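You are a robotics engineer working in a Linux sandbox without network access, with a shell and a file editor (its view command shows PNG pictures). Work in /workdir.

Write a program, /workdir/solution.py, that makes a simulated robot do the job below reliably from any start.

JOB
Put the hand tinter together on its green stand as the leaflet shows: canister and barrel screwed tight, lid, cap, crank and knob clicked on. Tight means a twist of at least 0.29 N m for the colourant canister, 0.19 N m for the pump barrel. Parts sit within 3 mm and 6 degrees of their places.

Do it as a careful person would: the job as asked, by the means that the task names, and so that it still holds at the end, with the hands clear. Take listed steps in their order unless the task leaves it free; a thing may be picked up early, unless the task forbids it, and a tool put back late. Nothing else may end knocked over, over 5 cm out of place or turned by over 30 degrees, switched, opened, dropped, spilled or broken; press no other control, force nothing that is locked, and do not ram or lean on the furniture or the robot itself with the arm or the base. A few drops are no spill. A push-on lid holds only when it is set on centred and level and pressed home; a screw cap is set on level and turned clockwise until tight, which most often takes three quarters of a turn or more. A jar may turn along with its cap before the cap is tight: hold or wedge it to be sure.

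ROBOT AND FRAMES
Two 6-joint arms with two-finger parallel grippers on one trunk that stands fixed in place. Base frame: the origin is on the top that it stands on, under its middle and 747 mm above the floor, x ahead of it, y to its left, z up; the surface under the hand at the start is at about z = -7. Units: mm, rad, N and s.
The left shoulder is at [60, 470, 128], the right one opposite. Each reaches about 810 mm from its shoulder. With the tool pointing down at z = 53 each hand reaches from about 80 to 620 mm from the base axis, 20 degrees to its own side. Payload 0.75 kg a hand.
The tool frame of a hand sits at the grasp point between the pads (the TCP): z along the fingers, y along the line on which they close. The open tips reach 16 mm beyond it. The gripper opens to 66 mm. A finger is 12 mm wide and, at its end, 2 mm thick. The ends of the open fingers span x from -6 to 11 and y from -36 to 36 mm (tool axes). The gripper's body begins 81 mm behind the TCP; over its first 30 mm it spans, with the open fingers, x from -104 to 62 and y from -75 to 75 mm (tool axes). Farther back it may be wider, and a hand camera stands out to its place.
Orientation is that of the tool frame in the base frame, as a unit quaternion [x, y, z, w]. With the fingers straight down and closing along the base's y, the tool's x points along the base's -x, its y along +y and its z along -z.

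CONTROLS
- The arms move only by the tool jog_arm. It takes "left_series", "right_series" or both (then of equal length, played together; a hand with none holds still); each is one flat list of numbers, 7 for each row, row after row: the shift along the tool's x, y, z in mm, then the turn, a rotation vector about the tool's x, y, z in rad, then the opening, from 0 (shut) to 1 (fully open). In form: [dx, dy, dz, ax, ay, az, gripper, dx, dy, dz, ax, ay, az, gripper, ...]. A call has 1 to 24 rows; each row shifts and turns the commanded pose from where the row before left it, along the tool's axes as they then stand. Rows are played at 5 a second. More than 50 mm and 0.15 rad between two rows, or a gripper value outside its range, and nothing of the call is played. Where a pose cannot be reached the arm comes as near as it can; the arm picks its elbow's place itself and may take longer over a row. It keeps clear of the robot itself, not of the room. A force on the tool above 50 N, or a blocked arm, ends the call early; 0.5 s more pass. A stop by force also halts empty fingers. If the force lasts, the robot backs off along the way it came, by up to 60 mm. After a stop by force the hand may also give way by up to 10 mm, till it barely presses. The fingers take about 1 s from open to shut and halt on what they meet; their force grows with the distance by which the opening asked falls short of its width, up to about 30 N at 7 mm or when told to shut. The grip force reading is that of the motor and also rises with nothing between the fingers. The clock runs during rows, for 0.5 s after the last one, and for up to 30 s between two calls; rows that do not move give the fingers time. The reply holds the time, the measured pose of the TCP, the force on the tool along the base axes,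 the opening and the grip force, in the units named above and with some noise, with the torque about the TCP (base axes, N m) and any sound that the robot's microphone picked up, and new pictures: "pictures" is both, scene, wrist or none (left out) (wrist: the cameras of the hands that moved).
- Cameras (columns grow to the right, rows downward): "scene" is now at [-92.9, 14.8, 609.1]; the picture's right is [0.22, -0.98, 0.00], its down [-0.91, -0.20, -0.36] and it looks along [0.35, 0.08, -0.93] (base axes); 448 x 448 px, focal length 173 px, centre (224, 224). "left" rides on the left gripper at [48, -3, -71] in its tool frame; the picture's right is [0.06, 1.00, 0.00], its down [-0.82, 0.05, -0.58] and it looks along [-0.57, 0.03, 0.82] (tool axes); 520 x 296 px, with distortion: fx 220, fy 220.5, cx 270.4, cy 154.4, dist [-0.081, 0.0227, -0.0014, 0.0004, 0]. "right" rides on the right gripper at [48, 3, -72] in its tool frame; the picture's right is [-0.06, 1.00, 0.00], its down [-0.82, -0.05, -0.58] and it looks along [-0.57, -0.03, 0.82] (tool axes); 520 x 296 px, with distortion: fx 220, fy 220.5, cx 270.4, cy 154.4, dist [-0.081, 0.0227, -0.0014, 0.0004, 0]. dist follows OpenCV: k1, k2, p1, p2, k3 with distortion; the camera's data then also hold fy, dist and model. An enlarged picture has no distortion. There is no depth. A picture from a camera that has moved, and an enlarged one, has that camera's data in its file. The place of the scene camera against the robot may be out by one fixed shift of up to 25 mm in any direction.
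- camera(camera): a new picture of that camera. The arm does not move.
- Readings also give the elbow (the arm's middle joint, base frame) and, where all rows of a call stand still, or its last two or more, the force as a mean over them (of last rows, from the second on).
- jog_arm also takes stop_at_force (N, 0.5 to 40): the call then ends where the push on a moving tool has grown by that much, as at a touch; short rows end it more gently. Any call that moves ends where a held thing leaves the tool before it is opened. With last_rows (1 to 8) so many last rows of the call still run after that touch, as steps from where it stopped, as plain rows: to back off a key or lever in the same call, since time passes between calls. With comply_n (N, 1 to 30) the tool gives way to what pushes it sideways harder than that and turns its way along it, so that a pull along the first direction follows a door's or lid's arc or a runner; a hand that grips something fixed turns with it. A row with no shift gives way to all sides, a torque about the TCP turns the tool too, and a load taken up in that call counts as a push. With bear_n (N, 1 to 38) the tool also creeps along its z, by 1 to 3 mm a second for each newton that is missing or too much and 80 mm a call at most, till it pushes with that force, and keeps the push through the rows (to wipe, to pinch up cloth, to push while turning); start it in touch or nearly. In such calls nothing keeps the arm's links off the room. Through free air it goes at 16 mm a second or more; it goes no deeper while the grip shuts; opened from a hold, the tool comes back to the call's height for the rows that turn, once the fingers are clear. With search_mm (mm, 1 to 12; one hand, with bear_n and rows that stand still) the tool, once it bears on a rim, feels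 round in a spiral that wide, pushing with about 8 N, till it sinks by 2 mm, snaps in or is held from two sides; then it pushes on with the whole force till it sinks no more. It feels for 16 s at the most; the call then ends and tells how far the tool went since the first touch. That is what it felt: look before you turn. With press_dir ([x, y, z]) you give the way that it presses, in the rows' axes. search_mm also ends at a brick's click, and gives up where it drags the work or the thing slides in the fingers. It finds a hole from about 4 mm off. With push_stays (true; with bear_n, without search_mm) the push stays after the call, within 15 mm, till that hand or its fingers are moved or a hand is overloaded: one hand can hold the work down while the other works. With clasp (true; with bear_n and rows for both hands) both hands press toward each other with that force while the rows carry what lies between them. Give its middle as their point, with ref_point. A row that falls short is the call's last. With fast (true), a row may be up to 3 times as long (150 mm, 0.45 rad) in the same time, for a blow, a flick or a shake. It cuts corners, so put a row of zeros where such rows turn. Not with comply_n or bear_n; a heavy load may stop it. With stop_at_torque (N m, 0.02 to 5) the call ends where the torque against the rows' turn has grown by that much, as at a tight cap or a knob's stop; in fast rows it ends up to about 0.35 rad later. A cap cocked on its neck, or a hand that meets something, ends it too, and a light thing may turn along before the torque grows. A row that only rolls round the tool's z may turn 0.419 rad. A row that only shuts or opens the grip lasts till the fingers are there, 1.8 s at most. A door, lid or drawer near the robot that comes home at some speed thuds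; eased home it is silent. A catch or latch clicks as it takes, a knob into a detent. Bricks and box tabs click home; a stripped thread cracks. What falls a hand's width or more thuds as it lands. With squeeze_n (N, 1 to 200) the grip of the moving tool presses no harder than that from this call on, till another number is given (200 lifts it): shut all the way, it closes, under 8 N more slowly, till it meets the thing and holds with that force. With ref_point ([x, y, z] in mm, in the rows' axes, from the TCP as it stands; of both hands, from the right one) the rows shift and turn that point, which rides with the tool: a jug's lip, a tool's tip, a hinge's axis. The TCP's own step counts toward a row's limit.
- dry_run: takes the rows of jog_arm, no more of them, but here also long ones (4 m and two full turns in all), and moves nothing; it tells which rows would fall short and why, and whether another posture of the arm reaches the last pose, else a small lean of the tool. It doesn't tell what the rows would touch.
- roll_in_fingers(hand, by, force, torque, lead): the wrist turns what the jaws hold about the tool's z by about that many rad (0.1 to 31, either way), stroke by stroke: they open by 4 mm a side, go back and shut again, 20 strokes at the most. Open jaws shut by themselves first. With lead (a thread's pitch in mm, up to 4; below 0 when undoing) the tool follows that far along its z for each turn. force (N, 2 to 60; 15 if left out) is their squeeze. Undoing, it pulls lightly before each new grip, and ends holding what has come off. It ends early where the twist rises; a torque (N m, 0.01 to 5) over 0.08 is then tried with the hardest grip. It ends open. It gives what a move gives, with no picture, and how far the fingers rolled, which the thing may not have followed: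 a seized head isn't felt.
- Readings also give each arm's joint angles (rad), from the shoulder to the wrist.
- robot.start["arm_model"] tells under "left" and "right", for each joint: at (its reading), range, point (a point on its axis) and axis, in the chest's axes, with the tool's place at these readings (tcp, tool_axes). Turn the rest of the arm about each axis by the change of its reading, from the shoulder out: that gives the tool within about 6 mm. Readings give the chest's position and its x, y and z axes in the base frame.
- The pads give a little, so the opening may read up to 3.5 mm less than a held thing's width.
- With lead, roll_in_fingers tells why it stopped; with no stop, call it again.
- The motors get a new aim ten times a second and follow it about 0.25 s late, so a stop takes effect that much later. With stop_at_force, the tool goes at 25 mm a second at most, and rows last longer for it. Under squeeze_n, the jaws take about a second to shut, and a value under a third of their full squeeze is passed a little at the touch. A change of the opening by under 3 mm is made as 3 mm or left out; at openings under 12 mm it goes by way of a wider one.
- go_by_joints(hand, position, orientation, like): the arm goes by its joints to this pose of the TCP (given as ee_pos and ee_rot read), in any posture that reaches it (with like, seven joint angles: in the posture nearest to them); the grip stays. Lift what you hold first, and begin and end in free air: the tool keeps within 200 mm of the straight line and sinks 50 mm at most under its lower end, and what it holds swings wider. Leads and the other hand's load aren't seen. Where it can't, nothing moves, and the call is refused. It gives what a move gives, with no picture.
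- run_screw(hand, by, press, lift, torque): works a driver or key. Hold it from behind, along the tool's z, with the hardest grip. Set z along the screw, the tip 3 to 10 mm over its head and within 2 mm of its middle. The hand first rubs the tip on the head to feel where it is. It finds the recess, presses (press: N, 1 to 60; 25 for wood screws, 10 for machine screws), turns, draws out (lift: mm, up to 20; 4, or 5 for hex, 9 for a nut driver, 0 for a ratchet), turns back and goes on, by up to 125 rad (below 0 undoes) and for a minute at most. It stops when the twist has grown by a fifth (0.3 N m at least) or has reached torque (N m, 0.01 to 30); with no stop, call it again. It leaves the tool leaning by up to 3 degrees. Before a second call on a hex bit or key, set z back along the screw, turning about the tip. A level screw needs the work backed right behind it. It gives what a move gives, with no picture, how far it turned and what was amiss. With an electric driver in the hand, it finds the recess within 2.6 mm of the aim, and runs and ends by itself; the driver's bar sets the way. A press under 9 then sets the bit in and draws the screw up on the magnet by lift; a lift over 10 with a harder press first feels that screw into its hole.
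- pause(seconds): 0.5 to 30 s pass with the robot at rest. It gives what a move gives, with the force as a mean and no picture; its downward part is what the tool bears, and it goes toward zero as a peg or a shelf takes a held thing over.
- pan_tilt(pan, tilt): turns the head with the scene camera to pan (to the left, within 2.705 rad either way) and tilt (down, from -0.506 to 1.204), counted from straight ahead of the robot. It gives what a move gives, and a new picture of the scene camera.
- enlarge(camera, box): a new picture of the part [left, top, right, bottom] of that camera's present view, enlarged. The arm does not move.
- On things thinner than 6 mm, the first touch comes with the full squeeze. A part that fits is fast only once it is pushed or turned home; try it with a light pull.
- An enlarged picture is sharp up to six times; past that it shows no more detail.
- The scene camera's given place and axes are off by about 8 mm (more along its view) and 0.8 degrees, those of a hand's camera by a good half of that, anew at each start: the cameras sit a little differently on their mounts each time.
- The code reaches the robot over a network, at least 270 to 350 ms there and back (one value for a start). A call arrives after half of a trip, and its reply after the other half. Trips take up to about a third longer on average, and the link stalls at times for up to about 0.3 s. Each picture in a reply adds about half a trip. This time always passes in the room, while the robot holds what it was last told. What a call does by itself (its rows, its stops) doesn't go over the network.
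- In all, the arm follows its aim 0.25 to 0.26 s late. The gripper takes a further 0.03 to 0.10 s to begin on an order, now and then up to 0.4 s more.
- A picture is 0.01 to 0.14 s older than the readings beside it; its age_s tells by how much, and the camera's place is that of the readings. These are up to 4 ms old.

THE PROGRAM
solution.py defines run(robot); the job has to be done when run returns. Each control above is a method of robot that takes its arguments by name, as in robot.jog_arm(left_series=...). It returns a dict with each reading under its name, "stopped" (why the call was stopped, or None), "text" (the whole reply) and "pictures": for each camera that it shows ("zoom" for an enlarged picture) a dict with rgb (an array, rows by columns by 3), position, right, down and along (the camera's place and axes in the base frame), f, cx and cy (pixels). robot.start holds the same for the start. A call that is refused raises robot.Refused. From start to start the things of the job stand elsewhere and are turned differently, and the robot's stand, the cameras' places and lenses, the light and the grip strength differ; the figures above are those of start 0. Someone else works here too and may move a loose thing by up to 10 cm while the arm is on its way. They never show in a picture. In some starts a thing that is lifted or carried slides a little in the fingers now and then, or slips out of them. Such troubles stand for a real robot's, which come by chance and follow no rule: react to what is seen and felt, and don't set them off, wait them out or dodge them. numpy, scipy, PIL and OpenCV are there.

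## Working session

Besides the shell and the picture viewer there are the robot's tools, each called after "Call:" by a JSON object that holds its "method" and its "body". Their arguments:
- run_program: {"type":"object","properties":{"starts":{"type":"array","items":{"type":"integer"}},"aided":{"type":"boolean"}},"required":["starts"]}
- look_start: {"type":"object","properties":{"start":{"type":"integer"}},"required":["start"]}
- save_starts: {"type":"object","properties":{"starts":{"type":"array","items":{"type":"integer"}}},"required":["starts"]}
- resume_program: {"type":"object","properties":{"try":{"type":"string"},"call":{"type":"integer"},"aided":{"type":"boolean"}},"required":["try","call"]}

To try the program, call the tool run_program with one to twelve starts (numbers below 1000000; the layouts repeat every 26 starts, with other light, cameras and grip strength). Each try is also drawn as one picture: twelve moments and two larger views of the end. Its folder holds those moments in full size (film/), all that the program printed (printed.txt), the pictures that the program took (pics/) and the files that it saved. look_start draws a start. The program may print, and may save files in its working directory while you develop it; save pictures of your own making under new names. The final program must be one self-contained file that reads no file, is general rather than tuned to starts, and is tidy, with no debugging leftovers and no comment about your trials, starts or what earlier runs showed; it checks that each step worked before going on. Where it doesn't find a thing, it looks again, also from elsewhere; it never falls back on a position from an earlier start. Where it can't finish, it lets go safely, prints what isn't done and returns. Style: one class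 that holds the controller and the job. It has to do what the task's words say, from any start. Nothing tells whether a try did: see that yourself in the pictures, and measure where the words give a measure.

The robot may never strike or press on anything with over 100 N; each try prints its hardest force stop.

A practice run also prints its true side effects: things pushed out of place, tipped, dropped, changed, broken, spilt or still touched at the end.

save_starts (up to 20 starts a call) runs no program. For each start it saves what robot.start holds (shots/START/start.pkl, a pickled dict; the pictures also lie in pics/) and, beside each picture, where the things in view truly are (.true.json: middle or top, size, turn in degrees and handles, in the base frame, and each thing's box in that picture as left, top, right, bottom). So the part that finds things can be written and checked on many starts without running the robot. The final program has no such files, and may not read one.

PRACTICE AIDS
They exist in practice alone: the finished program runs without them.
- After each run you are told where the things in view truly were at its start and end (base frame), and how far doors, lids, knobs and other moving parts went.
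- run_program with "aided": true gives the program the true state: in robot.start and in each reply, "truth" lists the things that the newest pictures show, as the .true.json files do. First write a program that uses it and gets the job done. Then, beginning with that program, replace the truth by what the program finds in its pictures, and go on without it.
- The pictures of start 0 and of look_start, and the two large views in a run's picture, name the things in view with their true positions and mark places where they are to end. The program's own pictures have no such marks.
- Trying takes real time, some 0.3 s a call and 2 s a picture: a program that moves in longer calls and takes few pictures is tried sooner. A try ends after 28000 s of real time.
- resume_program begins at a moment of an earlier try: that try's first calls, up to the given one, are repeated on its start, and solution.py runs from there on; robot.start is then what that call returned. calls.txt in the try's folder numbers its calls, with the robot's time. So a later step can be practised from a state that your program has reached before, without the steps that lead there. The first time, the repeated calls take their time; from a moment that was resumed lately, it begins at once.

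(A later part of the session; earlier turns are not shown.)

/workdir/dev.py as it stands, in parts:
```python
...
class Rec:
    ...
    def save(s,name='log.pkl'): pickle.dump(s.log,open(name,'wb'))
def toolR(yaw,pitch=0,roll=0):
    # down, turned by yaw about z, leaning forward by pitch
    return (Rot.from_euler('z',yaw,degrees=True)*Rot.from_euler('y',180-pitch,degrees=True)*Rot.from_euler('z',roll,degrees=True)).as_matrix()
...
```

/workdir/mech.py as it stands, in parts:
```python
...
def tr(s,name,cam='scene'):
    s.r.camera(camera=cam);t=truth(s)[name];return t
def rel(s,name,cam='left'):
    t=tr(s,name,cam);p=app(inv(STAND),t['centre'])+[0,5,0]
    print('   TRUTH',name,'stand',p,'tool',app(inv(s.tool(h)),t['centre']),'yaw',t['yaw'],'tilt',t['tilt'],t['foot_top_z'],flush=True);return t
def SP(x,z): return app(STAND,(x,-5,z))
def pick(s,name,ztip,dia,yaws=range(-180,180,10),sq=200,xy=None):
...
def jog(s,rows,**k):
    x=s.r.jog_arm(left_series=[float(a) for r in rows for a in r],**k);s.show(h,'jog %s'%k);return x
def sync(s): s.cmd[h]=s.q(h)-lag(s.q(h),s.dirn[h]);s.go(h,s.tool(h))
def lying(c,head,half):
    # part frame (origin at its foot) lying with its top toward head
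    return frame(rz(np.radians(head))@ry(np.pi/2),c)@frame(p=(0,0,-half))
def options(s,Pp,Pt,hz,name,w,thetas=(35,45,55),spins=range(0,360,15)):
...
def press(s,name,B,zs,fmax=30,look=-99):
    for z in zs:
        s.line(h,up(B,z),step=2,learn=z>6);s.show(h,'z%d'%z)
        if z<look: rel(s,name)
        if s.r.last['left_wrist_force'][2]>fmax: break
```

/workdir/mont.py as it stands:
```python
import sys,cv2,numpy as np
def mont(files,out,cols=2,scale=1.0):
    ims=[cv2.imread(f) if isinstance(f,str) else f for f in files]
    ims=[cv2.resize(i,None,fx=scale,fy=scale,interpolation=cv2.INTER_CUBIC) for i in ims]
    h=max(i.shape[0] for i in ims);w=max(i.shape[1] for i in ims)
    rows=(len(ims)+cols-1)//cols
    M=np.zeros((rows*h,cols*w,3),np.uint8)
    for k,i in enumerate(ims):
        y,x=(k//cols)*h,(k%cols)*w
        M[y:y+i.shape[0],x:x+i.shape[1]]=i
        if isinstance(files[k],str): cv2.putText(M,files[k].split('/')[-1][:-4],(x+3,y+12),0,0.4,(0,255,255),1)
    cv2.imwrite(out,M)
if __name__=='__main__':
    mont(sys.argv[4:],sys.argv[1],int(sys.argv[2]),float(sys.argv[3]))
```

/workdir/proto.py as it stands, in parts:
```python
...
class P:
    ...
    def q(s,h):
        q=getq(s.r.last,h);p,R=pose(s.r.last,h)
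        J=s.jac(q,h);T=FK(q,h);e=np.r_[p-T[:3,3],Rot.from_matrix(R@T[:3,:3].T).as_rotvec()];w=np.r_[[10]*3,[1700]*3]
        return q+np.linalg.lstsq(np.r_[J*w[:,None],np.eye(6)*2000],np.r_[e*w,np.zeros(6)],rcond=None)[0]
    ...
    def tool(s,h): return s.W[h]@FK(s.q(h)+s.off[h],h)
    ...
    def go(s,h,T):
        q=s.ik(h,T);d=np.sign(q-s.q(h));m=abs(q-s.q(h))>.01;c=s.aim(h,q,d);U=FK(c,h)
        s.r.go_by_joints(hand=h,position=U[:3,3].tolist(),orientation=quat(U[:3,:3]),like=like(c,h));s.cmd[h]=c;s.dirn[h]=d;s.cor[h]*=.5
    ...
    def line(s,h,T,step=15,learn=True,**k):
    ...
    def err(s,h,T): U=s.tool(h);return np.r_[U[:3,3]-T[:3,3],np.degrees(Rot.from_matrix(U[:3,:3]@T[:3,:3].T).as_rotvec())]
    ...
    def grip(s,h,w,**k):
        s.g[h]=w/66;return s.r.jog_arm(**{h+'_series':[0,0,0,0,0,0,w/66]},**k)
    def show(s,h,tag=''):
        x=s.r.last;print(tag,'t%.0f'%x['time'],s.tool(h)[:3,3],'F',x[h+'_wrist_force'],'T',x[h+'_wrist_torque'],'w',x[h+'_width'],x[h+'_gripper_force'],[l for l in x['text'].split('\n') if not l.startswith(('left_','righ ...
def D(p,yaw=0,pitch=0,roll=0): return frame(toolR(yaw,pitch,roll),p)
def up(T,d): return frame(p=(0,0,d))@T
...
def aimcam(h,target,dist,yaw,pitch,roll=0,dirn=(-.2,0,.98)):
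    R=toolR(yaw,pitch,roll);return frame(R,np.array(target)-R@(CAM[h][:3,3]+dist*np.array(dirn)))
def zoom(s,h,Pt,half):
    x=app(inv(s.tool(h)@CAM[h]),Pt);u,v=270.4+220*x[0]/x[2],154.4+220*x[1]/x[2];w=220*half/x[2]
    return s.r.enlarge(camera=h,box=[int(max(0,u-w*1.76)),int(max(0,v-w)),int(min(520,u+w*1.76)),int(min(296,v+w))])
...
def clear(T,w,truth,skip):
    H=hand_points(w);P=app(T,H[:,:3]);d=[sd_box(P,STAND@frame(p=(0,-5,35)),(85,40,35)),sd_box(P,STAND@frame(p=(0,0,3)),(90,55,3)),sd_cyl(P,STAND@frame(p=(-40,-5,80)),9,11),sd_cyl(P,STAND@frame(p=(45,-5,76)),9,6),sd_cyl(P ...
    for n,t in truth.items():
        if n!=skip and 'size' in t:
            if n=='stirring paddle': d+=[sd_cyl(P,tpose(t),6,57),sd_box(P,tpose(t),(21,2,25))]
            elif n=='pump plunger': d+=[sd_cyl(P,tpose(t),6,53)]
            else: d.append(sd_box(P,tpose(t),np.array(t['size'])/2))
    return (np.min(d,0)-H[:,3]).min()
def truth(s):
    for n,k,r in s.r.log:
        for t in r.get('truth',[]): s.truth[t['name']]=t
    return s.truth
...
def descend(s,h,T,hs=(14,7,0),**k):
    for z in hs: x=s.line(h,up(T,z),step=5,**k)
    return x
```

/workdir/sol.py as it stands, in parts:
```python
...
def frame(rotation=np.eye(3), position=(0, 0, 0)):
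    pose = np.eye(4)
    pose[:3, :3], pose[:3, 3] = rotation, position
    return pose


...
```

View /tmp/m.png

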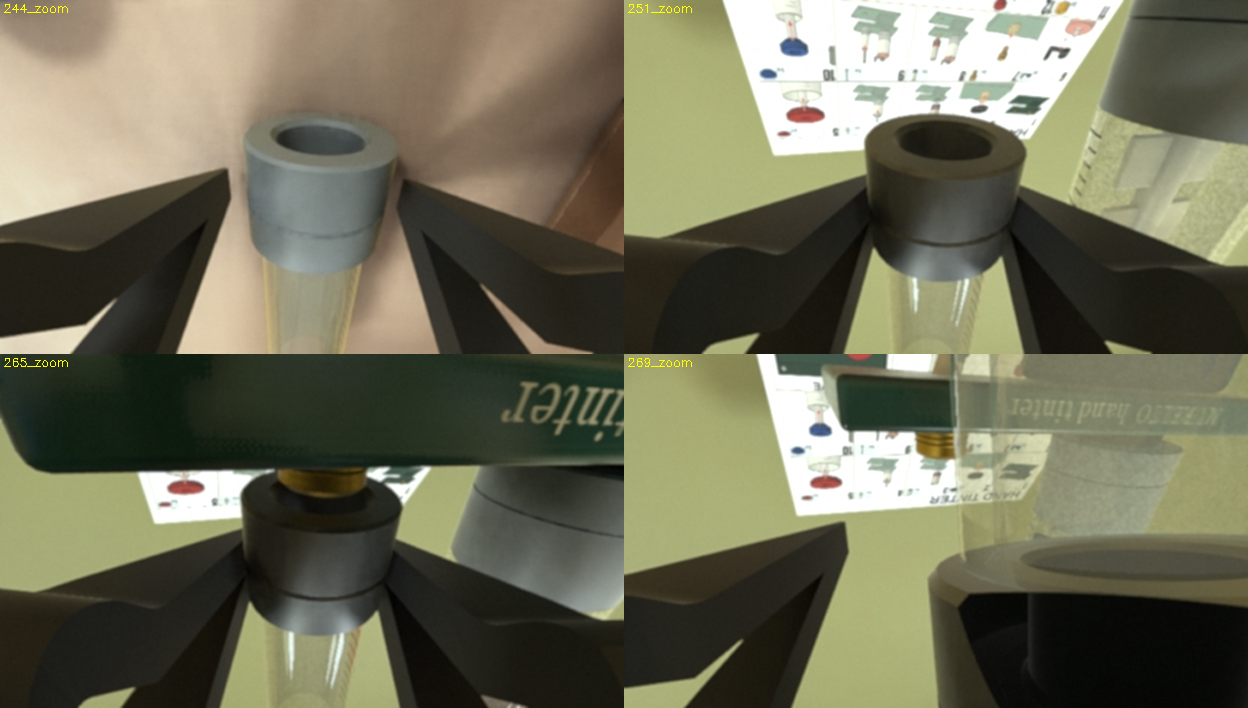

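```bash
cd /workdir && cat > solution.py <<'E'
import sys; sys.path.insert(0,'/workdir')
from mech import *
def run(robot):
    s=P(robot);s.truth={};truth(s);sync(s);name='pump valve'
    try:
        V=aimcam(h,SP(45,85),150,-4,75,0,dirn=(-.1,0,1));s.go(h,up(V,100));s.line(h,V);s.r.pause(seconds=.5);zoom(s,h,SP(45,85),22);s.line(h,up(V,100))
        B=D(SP(45,95+TIP),-94+90)@frame(p=(-PX,0,0));B=frame(p=SP(45,95))@frame(toolR(86,30,90))@frame(p=(-PX,0,-TIP))
        s.grip(h,0);s.go(h,up(B,50));press(s,name,B,(20,10,5,2,0,-2,-4,-6,-8,-10),fmax=20)
        s.line(h,up(B,50));rel(s,name);s.grip(h,60)
        s.go(h,up(V,100));s.line(h,V);s.r.pause(seconds=.5);zoom(s,h,SP(45,85),22);s.line(h,up(V,100))
    finally: s.r.save()
E
```

```text
(no output)
```

Call:
{"method": "resume_program", "body": {"try": "025_start0", "call": 196, "aided": true}}

```text
start 0: the program crashed; ended at 404 s after 20 calls; force stops 0; side effects: none; picture: runs/027_start0/film.png
truly, at the start (base frame, mm): canister seal middle [108.0, 219.0, -3.0], turned 175.0 degrees; stirring paddle middle [330.0, 59.0, 53.0], turned -94.0 degrees; pump valve middle [259.0, 96.0, 5.0], turned 145.0 degrees; pump plunger middle [326.0, -6.0, 50.0], turned -94.0 degrees; dose collar middle [431.0, 124.0, 0.0], turned -102.0 degrees; colourant canister middle [74.0, 133.0, 21.0], turned 30.0 degrees; canister lid middle [403.0, 389.0, 1.0], turned -79.0 degrees; stirring crank middle [167.0, 374.0, 1.0], turned -126.0 degrees; pump barrel middle [218.0, -85.0, 10.0], turned -91.0 degrees; barrel cap middle [145.0, 1.0, 1.0], turned 88.0 degrees; plunger knob middle [315.0, 148.0, 6.0], turned 84.0 degrees; leaflet middle [544.0, -561.0, 125.0], turned -94.0 degrees; teal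 t-shirt middle [323.0, -337.0, 24.0], its own corners (two of the hem, then the upper outer ends) [[244.0, -337.0, -6.0], [316.0, -333.0, -6.0], [366.0, -439.0, -6.0], [273.0, -257.0, -6.0]], the middle of its top edge [405.0, -365.0, -3.0], 20% lying open; leaflet middle [600.0, 272.0, 125.0], turned -95.0 degrees
truly, at the end (base frame, mm): stirring paddle middle [243.0, 259.0, 144.0], turned -93.0 degrees; pump plunger middle [326.0, -6.0, 50.0], turned -94.0 degrees; colourant canister middle [243.0, 260.0, 123.0], turned 21.0 degrees; canister lid middle [243.0, 260.0, 178.0], turned -82.0 degrees; stirring crank middle [167.0, 374.0, 1.0], turned -126.0 degrees; pump barrel middle [218.0, -85.0, 10.0], turned -91.0 degrees; barrel cap middle [145.0, 1.0, 1.0], turned 88.0 degrees; plunger knob middle [315.0, 148.0, 6.0], turned 84.0 degrees; leaflet middle [544.0, -561.0, 125.0], turned -94.0 degrees; teal t-shirt middle [323.0, -337.0, 24.0], its own corners (two of the hem, then the upper outer ends) [[244.0, -337.0, -6.0], [316.0, -333.0, -6.0], [366.0, -439.0, -6.0], [273.0, -257.0, -6.0]], the middle of its top edge [405.0, -365.0, -3.0], 20% lying open; leaflet middle [600.0, 272.0, 125.0], turned -95.0 degrees
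z20 t390 [239.7 165.8 122.4] F [0.0, -1.3, 2.6] T [0.02, 0.07, -0.04] w 0.0 20.7 []
z10 t392 [239.7 166.8 112.1] F [0.7, -0.6, 2.3] T [0.03, 0.07, -0.02] w 0.0 21.4 []
z5 t393 [239.3 166.2 108.4] F [0.3, -0.1, 1.3] T [0.03, 0.04, 0.01] w 0.0 21.1 []
z2 t394 [239.5 165.5 106.1] F [0.6, -1.1, 2.0] T [0.04, 0.08, 0.03] w 0.0 21.3 []
z0 t395 [239.1 166.  103.8] F [-0.5, -1.6, 1.8] T [0.04, 0.07, -0.01] w 0.0 20.8 []
z-2 t397 [240.9 166.7 102. ] F [-0.2, -1.5, 2.2] T [0.05, 0.05, -0.03] w 0.0 21.1 []
z-4 t398 [238.7 165.8  99.1] F [1.1, -1.4, 1.8] T [0.07, -0.03, -0.04] w 0.0 20.7 []
z-6 t399 [239.9 166.   97.5] F [-0.2, -1.6, 1.9] T [0.06, -0.03, 0.01] w 0.0 21.3 []
z-8 t400 [239.1 165.3  94.6] F [0.6, -0.4, 1.2] T [0.02, 0.1, -0.02] w 0.0 20.4 []
z-10 t401 [240.1 166.3  93.1] F [-0.1, -1.5, 2.9] T [0.03, 0.04, -0.02] w 0.0 21.2 []
Traceback (most recent call last):
  File "solution.py", line 9, in run
    s.line(h,up(B,50));rel(s,name);s.grip(h,60)
                       ~~~^^^^^^^^
  File "/workdir/mech.py", line 6, in rel
    t=tr(s,name,cam);p=app(inv(STAND),t['centre'])+[0,5,0]
  File "/workdir/mech.py", line 4, in tr
    s.r.camera(camera=cam);t=truth(s)[name];return t
                             ~~~~~~~~^^^^^^
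KeyError: 'pump valve'
```

```bash
cd /workdir && python3 mont.py /tmp/m.png 2 1.2 $(ls runs/027*/pics/*zoom.png | tail -1) $(ls runs/027*/pics/*left.png | tail -1)
```

```text
(no output)
```

View /tmp/m.png

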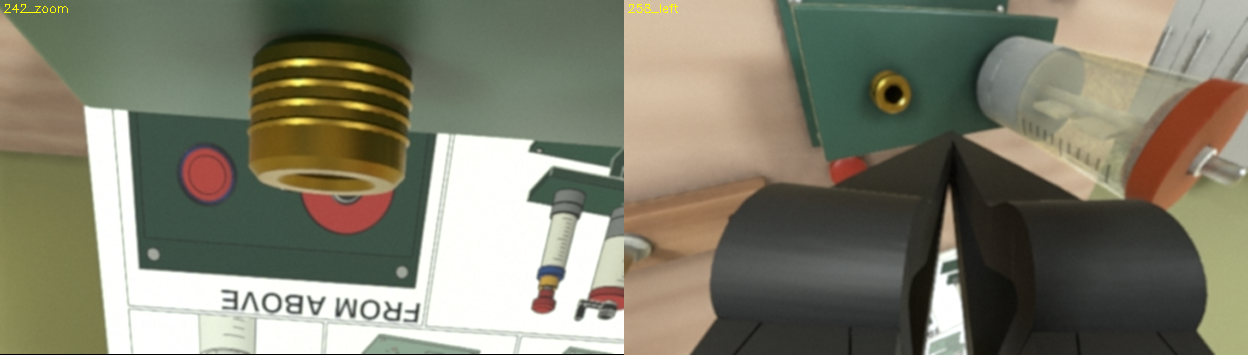

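```bash
cd /workdir && tail -14 runs/025*/calls.txt; ls runs/027*/pics | tail -22; python3 mont.py /tmp/m.png 3 1 $(ls runs/027*/pics/*.png | tail -9)
```

```text
183 359.1 s jog_arm
184 360.7 s jog_arm
185 361.0 s camera
186 361.5 s enlarge
187 363.2 s jog_arm
188 363.5 s enlarge
189 364.9 s jog_arm
190 366.7 s jog_arm
191 367.0 s camera
192 367.4 s enlarge
193 367.9 s camera
194 369.9 s jog_arm
195 371.7 s go_by_joints
196 372.0 s enlarge
237_zoom.json
237_zoom.png
242_zoom.json
242_zoom.png
258_left.json
258_left.png
```

View /workdir/runs/027_start0/film.png

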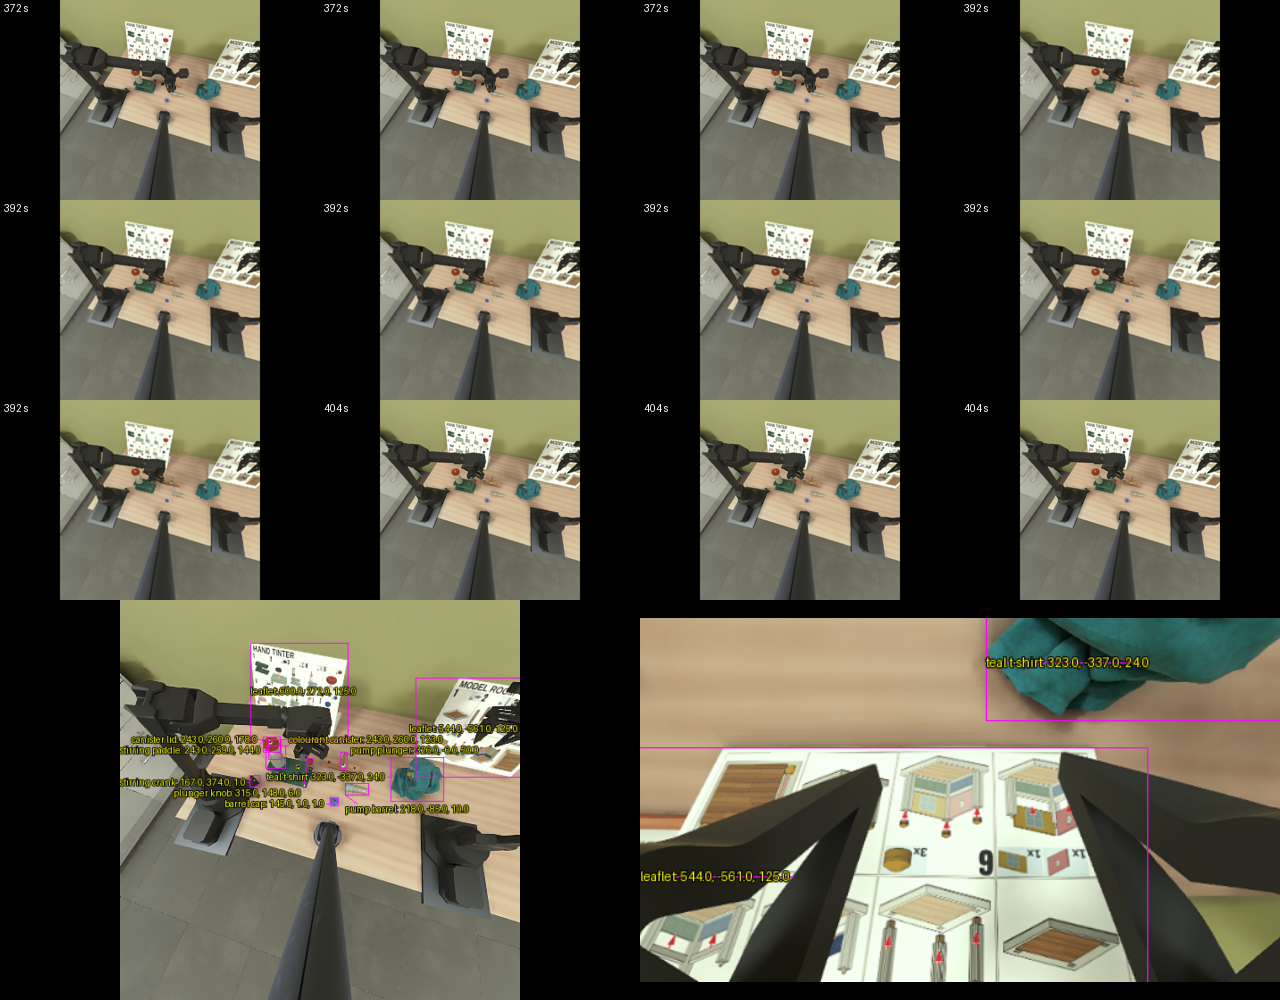

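```bash
cd /workdir && cat > solution.py <<'E'
import sys; sys.path.insert(0,'/workdir')
from mech import *
def run(robot):
    s=P(robot);s.truth={};truth(s);print(s.truth.get('pump valve'));sync(s);name='pump valve'
    try:
        for yaw,p in((-60,0),(-90,0),(-20,20)):
            s.go(h,aimcam(h,SP(45,85),300,yaw,p));s.r.enlarge(camera=h,box=[60,0,480,240]);s.r.camera(camera=h);print(truth(s).get(name))
    finally: s.r.save()
E
```

```text
(no output)
```

Call:
{"method": "resume_program", "body": {"try": "025_start0", "call": 196, "aided": true}}

```text
start 0: the program ran to its end; ended at 382 s after 10 calls; force stops 0; side effects: none; picture: runs/028_start0/film.png
truly, at the start (base frame, mm): canister seal middle [108.0, 219.0, -3.0], turned 175.0 degrees; stirring paddle middle [330.0, 59.0, 53.0], turned -94.0 degrees; pump valve middle [259.0, 96.0, 5.0], turned 145.0 degrees; pump plunger middle [326.0, -6.0, 50.0], turned -94.0 degrees; dose collar middle [431.0, 124.0, 0.0], turned -102.0 degrees; colourant canister middle [74.0, 133.0, 21.0], turned 30.0 degrees; canister lid middle [403.0, 389.0, 1.0], turned -79.0 degrees; stirring crank middle [167.0, 374.0, 1.0], turned -126.0 degrees; pump barrel middle [218.0, -85.0, 10.0], turned -91.0 degrees; barrel cap middle [145.0, 1.0, 1.0], turned 88.0 degrees; plunger knob middle [315.0, 148.0, 6.0], turned 84.0 degrees; leaflet middle [544.0, -561.0, 125.0], turned -94.0 degrees; teal t-shirt middle [323.0, -337.0, 24.0], its own corners (two of the hem, then the upper outer ends) [[244.0, -337.0, -6.0], [316.0, -333.0, -6.0], [366.0, -439.0, -6.0], [273.0, -257.0, -6.0]], the middle of its top edge [405.0, -365.0, -3.0], 20% lying open; leaflet middle [600.0, 272.0, 125.0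], turned -95.0 degrees
truly, at the end (base frame, mm): stirring paddle middle [243.0, 259.0, 144.0], turned -93.0 degrees; pump valve middle [422.0, 127.0, 1.0], turned -63.0 degrees; pump plunger middle [326.0, -6.0, 50.0], turned -94.0 degrees; dose collar middle [439.0, 109.0, 0.0], turned -108.0 degrees; colourant canister middle [243.0, 260.0, 123.0], turned 21.0 degrees; canister lid middle [243.0, 260.0, 178.0], turned -82.0 degrees; stirring crank middle [167.0, 374.0, 1.0], turned -126.0 degrees; pump barrel middle [218.0, -85.0, 10.0], turned -91.0 degrees; barrel cap middle [145.0, 1.0, 1.0], turned 88.0 degrees; plunger knob middle [315.0, 148.0, 6.0], turned 84.0 degrees; leaflet middle [544.0, -561.0, 125.0], turned -94.0 degrees; teal t-shirt middle [323.0, -337.0, 24.0], its own corners (two of the hem, then the upper outer ends) [[244.0, -337.0, -6.0], [316.0, -333.0, -6.0], [366.0, -439.0, -6.0], [273.0, -257.0, -6.0]], the middle of its top edge [405.0, -365.0, -3.0], 20% lying open
None
None
{'name': 'pump valve', 'centre': [422.0, 127.0, 1.0], 'size': [16.0, 16.0, 24.0], 'yaw': -63.0, 'tilt': 90, 'foot_top_z': [-11.0, 12.0]}
{'name': 'pump valve', 'centre': [422.0, 127.0, 1.0], 'size': [16.0, 16.0, 24.0], 'yaw': -63.0, 'tilt': 90, 'foot_top_z': [-11.0, 12.0]}
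```

```bash
cd /workdir && cat > solution.py <<'E'
import sys; sys.path.insert(0,'/workdir')
from mech import *
def run(robot):
    s=P(robot);s.truth={};truth(s);name='pump valve';sync(s)
    try:
        s.line(h,frame(p=(20,-160,0))@s.tool(h),step=40);tr(s,name,'left');t=tr(s,name)
        G=lambda yaw:frame(toolR(yaw,30,0))@frame(p=(-PX,0,-11))
        A=frame(p=(*t['centre'][:2],-7+19))@G(-4);print(clear(A,30,s.truth,name))
        s.grip(h,30);s.go(h,up(A,110));s.line(h,up(A,30));descend(s,h,A);print(s.err(h,A));s.grip(h,0);s.show(h,'grip');s.line(h,up(A,30));s.line(h,frame(p=(0,0,125))@A)
        B=frame(p=SP(45,70+19))@G(30);print(clear(B,30,s.truth,name));s.go(h,up(B,45));s.line(h,up(B,25),step=5);t=rel(s,name);s.r.enlarge(camera=h,box=[140,40,400,188])
        d=np.r_[SP(45,0)[:2]-t['centre'][:2],0]*.6;B=frame(p=d)@B;print('corr',d)
        press(s,name,B,(18,14,11,8,5,2,-1,-4,-7,-10),look=15,fmax=12)
        s.r.enlarge(camera=h,box=[140,40,400,188]);s.line(h,s.tool(h),learn=False);s.grip(h,30);s.line(h,up(s.tool(h),60));rel(s,name)
        V=aimcam(h,SP(45,85),150,-4,75,0,dirn=(-.1,0,1));s.go(h,up(V,100));s.line(h,V);s.r.pause(seconds=.5);zoom(s,h,SP(45,85),22);s.line(h,up(V,100))
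        name='pump barrel';t=tr(s,name);tr(s,'canister lid');Pp=lying(t['centre'],-91,47.5);Pt=frame(p=SP(45,95))
        o=options(s,Pp,Pt,22,name,52,thetas=(75,82,90))[0];print(o[:4],o[6:]);A,B=o[4:6];B=B@frame(ry(np.radians(-3)))
        s.grip(h,52);s.go(h,up(A,150));s.line(h,A@frame(p=(0,0,-15)),step=18);s.line(h,A,step=5);print(s.err(h,A))
        s.grip(h,0);s.show(h,'grip');s.line(h,up(A,40),step=10);s.line(h,up(A,120),step=30);s.show(h,'lift')
        s.go(h,up(B,60));s.line(h,up(B,25),step=6);t=rel(s,name)
        d=np.r_[Pt[:2,3]-t['centre'][:2],0]*.6;B=frame(p=d)@B;print('corr',d)
        press(s,name,B,(15,8,2,-3,-8,-12,-16,-20,-24),look=5,fmax=9)
        s.r.enlarge(camera=h,box=[70,0,470,228]);s.line(h,s.tool(h),learn=False);s.grip(h,56);s.line(h,s.tool(h)@frame(p=(0,0,-60)));rel(s,name);s.r.enlarge(camera=h,box=[70,0,470,228])
    finally: s.r.save()
E
```

```text
(no output)
```

Call:
{"method": "resume_program", "body": {"try": "024_start0", "call": 169, "aided": true}}

```text
start 0: the program ran to its end; ended at 432 s after 66 calls; force stops 0; side effects: none; picture: runs/029_start0/film.png
truly, at the start (base frame, mm): canister seal middle [108.0, 219.0, -3.0], turned 175.0 degrees; stirring paddle middle [330.0, 59.0, 53.0], turned -94.0 degrees; pump valve middle [259.0, 96.0, 5.0], turned 145.0 degrees; pump plunger middle [326.0, -6.0, 50.0], turned -94.0 degrees; dose collar middle [431.0, 124.0, 0.0], turned -102.0 degrees; colourant canister middle [74.0, 133.0, 21.0], turned 30.0 degrees; canister lid middle [403.0, 389.0, 1.0], turned -79.0 degrees; stirring crank middle [167.0, 374.0, 1.0], turned -126.0 degrees; pump barrel middle [218.0, -85.0, 10.0], turned -91.0 degrees; barrel cap middle [145.0, 1.0, 1.0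], turned 88.0 degrees; plunger knob middle [315.0, 148.0, 6.0], turned 84.0 degrees; leaflet middle [544.0, -561.0, 125.0], turned -94.0 degrees; teal t-shirt middle [323.0, -337.0, 24.0], its own corners (two of the hem, then the upper outer ends) [[244.0, -337.0, -6.0], [316.0, -333.0, -6.0], [366.0, -439.0, -6.0], [273.0, -257.0, -6.0]], the middle of its top edge [405.0, -365.0, -3.0], 20% lying open; leaflet middle [600.0, 272.0, 125.0], turned -95.0 degrees
truly, at the end (base frame, mm): canister seal middle [243.0, 260.0, 67.0], turned -155.0 degrees; stirring paddle middle [243.0, 259.0, 144.0], turned -94.0 degrees; pump plunger middle [326.0, -6.0, 50.0], turned -94.0 degrees; dose collar middle [431.0, 124.0, 0.0], turned -102.0 degrees; colourant canister middle [243.0, 260.0, 123.0], turned 21.0 degrees; canister lid middle [243.0, 260.0, 178.0], turned -83.0 degrees; stirring crank middle [167.0, 374.0, 1.0], turned -126.0 degrees; pump barrel middle [237.0, 174.0, 116.0], turned -164.0 degrees; barrel cap middle [145.0, 1.0, 1.0], turned 88.0 degrees; plunger knob middle [315.0, 148.0, 6.0], turned 84.0 degrees; leaflet middle [544.0, -561.0, 125.0], turned -94.0 degrees; teal t-shirt middle [323.0, -337.0, 24.0], its own corners (two of the hem, then the upper outer ends) [[244.0, -337.0, -6.0], [316.0, -333.0, -6.0], [366.0, -439.0, -6.0], [273.0, -257.0, -6.0]], the middle of its top edge [405.0, -365.0, -3.0], 20% lying open; leaflet middle [600.0, 272.0, 125.0], turned -95.0 degrees
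-12.3, 8.1] T [0.53, -0.01, 0.11] w 0.0 21.4 []
   TRUTH pump valve stand [120.8  -9.1   8. ] tool [118.9 -87.2  61.8] yaw 86.0 tilt 90 [-10.0, 12.0]
z11 t371 [241.6 214.  107. ] F [-1.2, -15.6, 13.7] T [0.97, 0.06, 0.2] w 0.0 21.4 []
   TRUTH pump valve stand [120.8  -9.1   8. ] tool [115.5 -89.7  56.5] yaw 86.0 tilt 90 [-10.0, 12.0]
   TRUTH pump valve stand [120.8  -9.1   8. ] tool [133.1 -76.9 113.7] yaw 86.0 tilt 90 [-10.0, 12.0]
(np.float64(16.91062250810579), 90, 0, 15) (array([-1.3,  0.8,  1. , -0. ,  1.3,  0.3]), array([-1.6,  0.5,  2.1,  1.3,  1.7, -2.6]))
[ 0.1  0.5 -0.4  0.1 -0.2  0.1]
grip t399 [218.4 -61.7  13.6] F [1.0, -4.1, 5.6] T [0.02, -0.03, -0.07] w 33.0 30.1 []
lift t402 [219.  -63.5 137.3] F [-2.4, 9.5, -3.3] T [0.0, -0.03, 0.06] w 33.0 30.0 []
   TRUTH pump barrel stand [ 44.3  -4.  164. ] tool [-21.2   0.1   3.6] yaw -165.0 tilt 0 [109.0, 204.0]
corr [ 2.4 -0.6  0. ]
z15 t411 [233.4 176.1 126.2] F [0.3, 2.8, 0.9] T [0.07, -0.04, 0.08] w 33.0 30.0 []
z8 t412 [233.8 172.8 121.2] F [-1.6, 3.4, 1.2] T [0.04, -0.03, 0.0] w 33.0 30.0 []
z2 t414 [233.8 173.  115.9] F [0.1, 2.4, 0.5] T [0.09, -0.11, 0.02] w 33.0 30.2 []
   TRUTH pump barrel stand [ 46.1  -0.9 144. ] tool [-20.9   0.4   3.6] yaw -165.0 tilt 1 [89.0, 185.0]
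z-3 t416 [233.8 173.7 109.8] F [0.6, 3.9, 1.6] T [0.01, -0.05, -0.01] w 33.0 30.0 []
   TRUTH pump barrel stand [ 46.1  -0.9 138. ] tool [-21.1  -0.3   3.2] yaw -165.0 tilt 1 [83.0, 179.0]
z-8 t418 [233.6 173.7 105.3] F [0.0, 3.9, 2.7] T [0.03, 0.07, -0.06] w 33.0 30.4 []
   TRUTH pump barrel stand [ 46.1  -0.9 133. ] tool [-20.6  -0.2   3.6] yaw -165.0 tilt 1 [79.0, 174.0]
z-12 t420 [233.7 173.2 101.9] F [-0.4, 1.5, 2.4] T [0.08, -0.06, -0.03] w 33.0 30.4 []
   TRUTH pump barrel stand [ 46.1  -0.9 130. ] tool [-21.    0.    3.5] yaw -165.0 tilt 1 [75.0, 171.0]
z-16 t421 [233.4 173.6 101.4] F [-0.4, 3.8, 7.7] T [0.18, -0.13, 0.02] w 33.0 29.9 []
   TRUTH pump barrel stand [ 46.1  -0.9 130. ] tool [-21.4  -0.3   3.9] yaw -165.0 tilt 1 [75.0, 171.0]
z-20 t424 [234.8 174.5  95.1] F [2.0, 6.2, 6.2] T [0.0, 0.35, -0.2] w 33.0 30.1 []
   TRUTH pump barrel stand [ 45.1   0.1 123. ] tool [-20.7  -0.    3.5] yaw -165.0 tilt 0 [69.0, 164.0]
z-24 t426 [234.5 174.4  95.2] F [-0.8, 6.6, 12.0] T [-0.03, 0.41, -0.22] w 32.8 30.2 []
   TRUTH pump barrel stand [ 45.1   0.1 123. ] tool [-20.6  -0.2   4. ] yaw -164.0 tilt 1 [68.0, 164.0]
   TRUTH pump barrel stand [ 46.1   0.1 123. ] tool [-25.3   0.6  63.8] yaw -164.0 tilt 0 [69.0, 164.0]
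```

```bash
cd /workdir
tail -1 runs/029*/calls.txt; cat > solution.py <<'E'
import sys; sys.path.insert(0,'/workdir')
from mech import *
def run(robot):
    s=P(robot);s.truth={};truth(s);sync(s);name='pump barrel'
    try:
        s.line(h,frame(p=(-10,0,120))@s.tool(h),step=30)
        C=frame(p=SP(45,171-28+TIP));T=C@D((0,0,0),-30);s.grip(h,44);s.go(h,up(T,70));descend(s,h,T,(45,30,15,0));print(s.err(h,T))
        for i in range(14):
            s.grip(h,0,squeeze_n=200)
            x=jog(s,[[0,0,2*.125/6.28,0,0,.125,0]]*16+[[0]*7]*1,stop_at_torque=.15);print(x['stopped'],s.q(h)[5]);
            if i%3==0: rel(s,name)
            if x['stopped']: break
            s.r.jog_arm(left_series=[0,0,0,0,0,0,44/66]);s.r.jog_arm(left_series=[0,0,0,0,0,-.4,44/66]*5)
        rel(s,name)
        for i in range(8):
            x=jog(s,[[0,0,0,0,0,.01,0]]+[[0,0,0,0,0,0,0]]*2);print(s.q(h)[5].round(4));
        rel(s,name);s.g[h]=44/66;s.r.jog_arm(left_series=[0,0,0,0,0,0,44/66]);sync(s);s.line(h,up(s.tool(h),50));rel(s,name);s.r.enlarge(camera=h,box=[140,40,400,188])
    finally: s.r.save()
E
```

```text
235 431.6 s enlarge
```

Call:
{"method": "resume_program", "body": {"try": "029_start0", "call": 235, "aided": true}}

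```text
start 0: the program ran to its end; ended at 561 s after 65 calls; force stops 0; side effects: none; picture: runs/030_start0/film.png
truly, at the start (base frame, mm): canister seal middle [108.0, 219.0, -3.0], turned 175.0 degrees; stirring paddle middle [330.0, 59.0, 53.0], turned -94.0 degrees; pump valve middle [259.0, 96.0, 5.0], turned 145.0 degrees; pump plunger middle [326.0, -6.0, 50.0], turned -94.0 degrees; dose collar middle [431.0, 124.0, 0.0], turned -102.0 degrees; colourant canister middle [74.0, 133.0, 21.0], turned 30.0 degrees; canister lid middle [403.0, 389.0, 1.0], turned -79.0 degrees; stirring crank middle [167.0, 374.0, 1.0], turned -126.0 degrees; pump barrel middle [218.0, -85.0, 10.0], turned -91.0 degrees; barrel cap middle [145.0, 1.0, 1.0], turned 88.0 degrees; plunger knob middle [315.0, 148.0, 6.0], turned 84.0 degrees; leaflet middle [544.0, -561.0, 125.0], turned -94.0 degrees; teal t-shirt middle [323.0, -337.0, 24.0], its own corners (two of the hem, then the upper outer ends) [[244.0, -337.0, -6.0], [316.0, -333.0, -6.0], [366.0, -439.0, -6.0], [273.0, -257.0, -6.0]], the middle of its top edge [405.0, -365.0, -3.0], 20% lying open; leaflet middle [600.0, 272.0, 125.0], turned -95.0 degrees
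truly, at the end (base frame, mm): stirring paddle middle [243.0, 259.0, 144.0], turned -93.0 degrees; pump valve middle [240.0, 214.0, 75.0], turned 175.0 degrees; pump plunger middle [326.0, -6.0, 50.0], turned -94.0 degrees; dose collar middle [431.0, 124.0, 0.0], turned -102.0 degrees; colourant canister middle [243.0, 260.0, 123.0], turned 21.0 degrees; canister lid middle [243.0, 260.0, 178.0], turned -83.0 degrees; stirring crank middle [167.0, 374.0, 1.0], turned -126.0 degrees; pump barrel middle [237.0, 175.0, 110.0], turned -151.0 degrees; barrel cap middle [145.0, 1.0, 1.0], turned 88.0 degrees; plunger knob middle [315.0, 148.0, 6.0], turned 84.0 degrees; leaflet middle [544.0, -561.0, 125.0], turned -94.0 degrees; teal t-shirt middle [323.0, -337.0, 24.0], its own corners (two of the hem, then the upper outer ends) [[244.0, -337.0, -6.0], [316.0, -333.0, -6.0], [366.0, -439.0, -6.0], [273.0, -257.0, -6.0]], the middle of its top edge [405.0, -365.0, -3.0], 20% lying open; leaflet middle [600.0, 272.0, 125.0], turned -95.0 degrees
torque': 0.15} t482 [237.9 175.2 148.9] F [1.1, -4.0, 0.3] T [-0.04, -0.01, 0.07] w 28.6 29.4 []
None 1.5127305810488132
   TRUTH pump barrel stand [ 45.1   0.1 121. ] tool [-0.8 -0.2 34.9] yaw 89.0 tilt 0 [66.0, 161.0]
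jog {'stop_at_torque': 0.15} t494 [238.9 175.9 148.3] F [2.3, -3.6, -0.5] T [0.1, 0.05, 0.1] w 28.6 29.8 []
None 1.512425333633483
jog {'stop_at_torque': 0.15} t505 [238.8 175.9 148. ] F [2.6, -3.9, 0.8] T [0.09, 0.11, 0.11] w 28.6 30.4 []
None 1.5058658418952933
jog {'stop_at_torque': 0.15} t515 [238.  175.4 147.4] F [1.4, -3.7, -1.0] T [0.11, 0.0, 0.1] w 28.6 30.2 []
None 1.5177246924299703
   TRUTH pump barrel stand [ 45.1   0.1 119. ] tool [-1.2  0.1 35.4] yaw 108.0 tilt 0 [64.0, 159.0]
jog {'stop_at_torque': 0.15} t526 [238.3 175.5 147.1] F [2.9, -4.8, -2.0] T [0.04, 0.05, 0.1] w 28.6 29.6 []
None 1.5058611136222988
jog {'stop_at_torque': 0.15} t536 [238.7 175.9 146.5] F [3.2, -5.2, -4.3] T [0.09, 0.07, 0.11] w 28.6 29.6 []
None 1.5076592412954624
jog {'stop_at_torque': 0.15} t543 [235.9 176.8 146.7] F [-0.6, 1.4, 2.6] T [-0.14, 0.02, -0.25] w 28.6 30.0 ['stopped in row 6 (left hand): the torque grew by the amount asked; the commanded pose is now the measured one']
stopped in row 6 (left hand): the torque grew by the amount asked; the commanded pose is now the measured one 0.123299272131385
   TRUTH pump barrel stand [ 45.1   0.1 117. ] tool [-2.8  0.3 36.6] yaw -150.0 tilt 0 [63.0, 158.0]
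   TRUTH pump barrel stand [ 45.1   0.1 117. ] tool [-2.8  0.3 36.6] yaw -150.0 tilt 0 [63.0, 158.0]
jog {} t546 [235.9 176.7 146.7] F [-0.4, -0.4, -0.2] T [-0.03, 0.0, -0.05] w 28.6 29.9 []
0.1201
jog {} t547 [235.9 176.7 146.7] F [-0.9, 0.2, -0.7] T [-0.04, 0.04, 0.1] w 28.6 29.7 []
0.122
jog {} t549 [235.8 176.8 146.6] F [-1.7, 1.3, -0.1] T [-0.04, 0.02, 0.21] w 28.6 30.1 []
0.1273
jog {} t550 [236.  176.9 146.7] F [-1.1, 0.3, -0.5] T [-0.01, -0.01, 0.25] w 28.6 30.4 []
0.1354
jog {} t551 [236.  177.2 146.7] F [-1.2, 0.5, 0.1] T [-0.11, -0.01, 0.25] w 28.3 30.7 []
0.1513
jog {} t553 [236.  177.2 146.7] F [-1.0, 1.3, 0.2] T [-0.1, 0.04, 0.24] w 28.6 29.9 []
0.1542
jog {} t554 [236.  177.2 146.6] F [0.7, 0.4, -0.3] T [-0.01, 0.04, 0.25] w 28.6 30.6 []
0.1684
jog {} t556 [235.9 177.2 146.6] F [0.6, 0.5, -0.7] T [0.02, 0.07, 0.27] w 28.6 29.6 []
0.1725
   TRUTH pump barrel stand [ 45.1   0.1 117. ] tool [-3.3  0.2 36.6] yaw -151.0 tilt 0 [63.0, 158.0]
   TRUTH pump barrel stand [ 45.1   0.1 117. ] tool [-4.3 -0.3 86. ] yaw -151.0 tilt 0 [63.0, 158.0]
```

```bash
cd /workdir && tail -1 runs/030*/calls.txt; cat > solution.py <<'E'
import sys; sys.path.insert(0,'/workdir')
from mech import *
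def tw(s,g,steps):
    out=[]
    for a in steps:
        x=s.r.jog_arm(left_series=[0,0,0,0,0,a,g]+[0,0,0,0,0,0,g]*2);out.append('%.2f/%.3f'%(x['left_wrist_torque'][2],s.q(h)[5]))
    print(' '.join(out),x['left_width'],x['left_gripper_force'],flush=True)
def run(robot):
    s=P(robot);s.truth={};truth(s);s.g[h]=48/66;sync(s);name='pump barrel'
    try:
        T=frame(p=SP(45,TIP))@D((0,0,0),86);s.go(h,up(T,200));s.grip(h,48)
        print('air');tw(s,48/66,[.02]*5+[-.02]*4+[.02]*3);sync(s)
        for z in(150,120,94):
            descend(s,h,up(T,z),(10,5,0));s.grip(h,0);print('tips at',z,s.err(h,up(T,z)));tw(s,0,[.015]*5+[.05]*2);s.grip(h,48);s.r.jog_arm(left_series=[0,0,0,0,0,-.175,48/66]);print(tr(s,name,'left')['yaw'])
        s.line(h,up(T,145))
        for t in(.2,.25,.3,.4):
            x=s.r.roll_in_fingers(hand=h,by=1.,force=20,torque=t,lead=2);print(t,x['stopped'],x['fingers rolled'],x['strokes'],s.q(h)[5],tr(s,name,'left')['yaw'])
    finally: s.r.save()
E
```

```text
300 560.6 s enlarge
```

Call:
{"method": "resume_program", "body": {"try": "030_start0", "call": 300, "aided": true}}

```text
start 0: the program ran to its end; ended at 717 s after 67 calls; force stops 0; side effects: none; picture: runs/031_start0/film.png
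truly, at the start (base frame, mm): canister seal middle [108.0, 219.0, -3.0], turned 175.0 degrees; stirring paddle middle [330.0, 59.0, 53.0], turned -94.0 degrees; pump valve middle [259.0, 96.0, 5.0], turned 145.0 degrees; pump plunger middle [326.0, -6.0, 50.0], turned -94.0 degrees; dose collar middle [431.0, 124.0, 0.0], turned -102.0 degrees; colourant canister middle [74.0, 133.0, 21.0], turned 30.0 degrees; canister lid middle [403.0, 389.0, 1.0], turned -79.0 degrees; stirring crank middle [167.0, 374.0, 1.0], turned -126.0 degrees; pump barrel middle [218.0, -85.0, 10.0], turned -91.0 degrees; barrel cap middle [145.0, 1.0, 1.0], turned 88.0 degrees; plunger knob middle [315.0, 148.0, 6.0], turned 84.0 degrees; leaflet middle [544.0, -561.0, 125.0], turned -94.0 degrees; teal t-shirt middle [323.0, -337.0, 24.0], its own corners (two of the hem, then the upper outer ends) [[244.0, -337.0, -6.0], [316.0, -333.0, -6.0], [366.0, -439.0, -6.0], [273.0, -257.0, -6.0]], the middle of its top edge [405.0, -365.0, -3.0], 20% lying open; leaflet middle [600.0, 272.0, 125.0], turned -95.0 degrees
truly, at the end (base frame, mm): stirring paddle middle [243.0, 259.0, 144.0], turned -93.0 degrees; pump valve middle [240.0, 214.0, 75.0], turned 175.0 degrees; pump plunger middle [326.0, -6.0, 50.0], turned -94.0 degrees; dose collar middle [431.0, 124.0, 0.0], turned -102.0 degrees; colourant canister middle [243.0, 260.0, 123.0], turned 21.0 degrees; canister lid middle [243.0, 260.0, 178.0], turned -83.0 degrees; stirring crank middle [167.0, 374.0, 1.0], turned -126.0 degrees; pump barrel middle [237.0, 175.0, 110.0], turned -164.0 degrees; barrel cap middle [145.0, 1.0, 1.0], turned 88.0 degrees; plunger knob middle [315.0, 148.0, 6.0], turned 84.0 degrees; leaflet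 middle [544.0, -561.0, 125.0], turned -94.0 degrees; teal t-shirt middle [323.0, -337.0, 24.0], its own corners (two of the hem, then the upper outer ends) [[244.0, -337.0, -6.0], [316.0, -333.0, -6.0], [366.0, -439.0, -6.0], [273.0, -257.0, -6.0]], the middle of its top edge [405.0, -365.0, -3.0], 20% lying open; leaflet middle [600.0, 272.0, 125.0], turned -95.0 degrees
air
0.05/-2.494 0.02/-2.476 0.06/-2.452 0.01/-2.440 0.07/-2.412 -0.06/-2.421 0.03/-2.449 -0.04/-2.463 -0.04/-2.486 0.04/-2.475 0.05/-2.451 0.03/-2.435 47.6 0.1
tips at 150 [ 0.1 -0.2 -1.3  0.  -0.1  0.3]
0.26/-2.510 0.23/-2.498 0.24/-2.484 0.28/-2.473 0.29/-2.452 0.17/-2.402 0.28/-2.356 28.6 29.9
-159.0
tips at 120 [-0.   0.3 -1.8  0.3  0.1  0.6]
0.15/-2.518 0.33/-2.513 0.20/-2.492 0.28/-2.478 0.22/-2.452 0.32/-2.410 0.36/-2.367 28.6 30.0
-159.0
tips at 94 [-0.1 -0.7 -0.6  0.2 -0.1  0.5]
0.31/-2.517 0.28/-2.504 0.31/-2.487 0.26/-2.476 0.31/-2.459 0.47/-2.417 0.41/-2.363 34.8 30.7
-164.0
0.2 the twist at the wrist rose to the torque asked for 0.524 2 -2.009110242177117 -164.0
0.25 the twist at the wrist rose to the torque asked for 0.646 2 -1.790912785936034 -164.0
0.3 None 0.995 1 -0.8048017189001799 -164.0
0.4 None 0.995 2 0.4522016168188651 -164.0
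```

```bash
cd /workdir
tail -1 runs/031*/calls.txt; cat > solution.py <<'E'
import sys; sys.path.insert(0,'/workdir')
from mech import *
def run(robot):
    s=P(robot);s.truth={};truth(s);sync(s);name='pump plunger'
    try:
        s.line(h,up(s.tool(h),70));s.go(h,D((290,40,230),-60));tr(s,name)
        T=pick(s,name,4+106-22,12,yaws=[-60]);s.line(h,up(T,45),step=10);s.go(h,D((250,100,240),-60));s.line(h,D((240,140,280),-60))
        if s.r.last['left_width']<3: print('dropped');return
        B=D(SP(45,165+84+TIP),-60)@frame(p=(-PX,0,0));s.line(h,up(B,15),step=20);s.line(h,up(B,6),step=5);t=rel(s,name);s.r.enlarge(camera=h,box=[140,40,400,188])
        press(s,name,B,(2,-2,-6,-10,-20,-35,-50,-58,-63,-68,-73,-78,-83,-88),look=-55,fmax=12)
        s.line(h,s.tool(h),learn=False);s.grip(h,26);s.line(h,up(s.tool(h),50));rel(s,name);s.r.enlarge(camera=h,box=[140,40,400,188])
    finally: s.r.save()
E
```

```text
367 717.0 s camera
```

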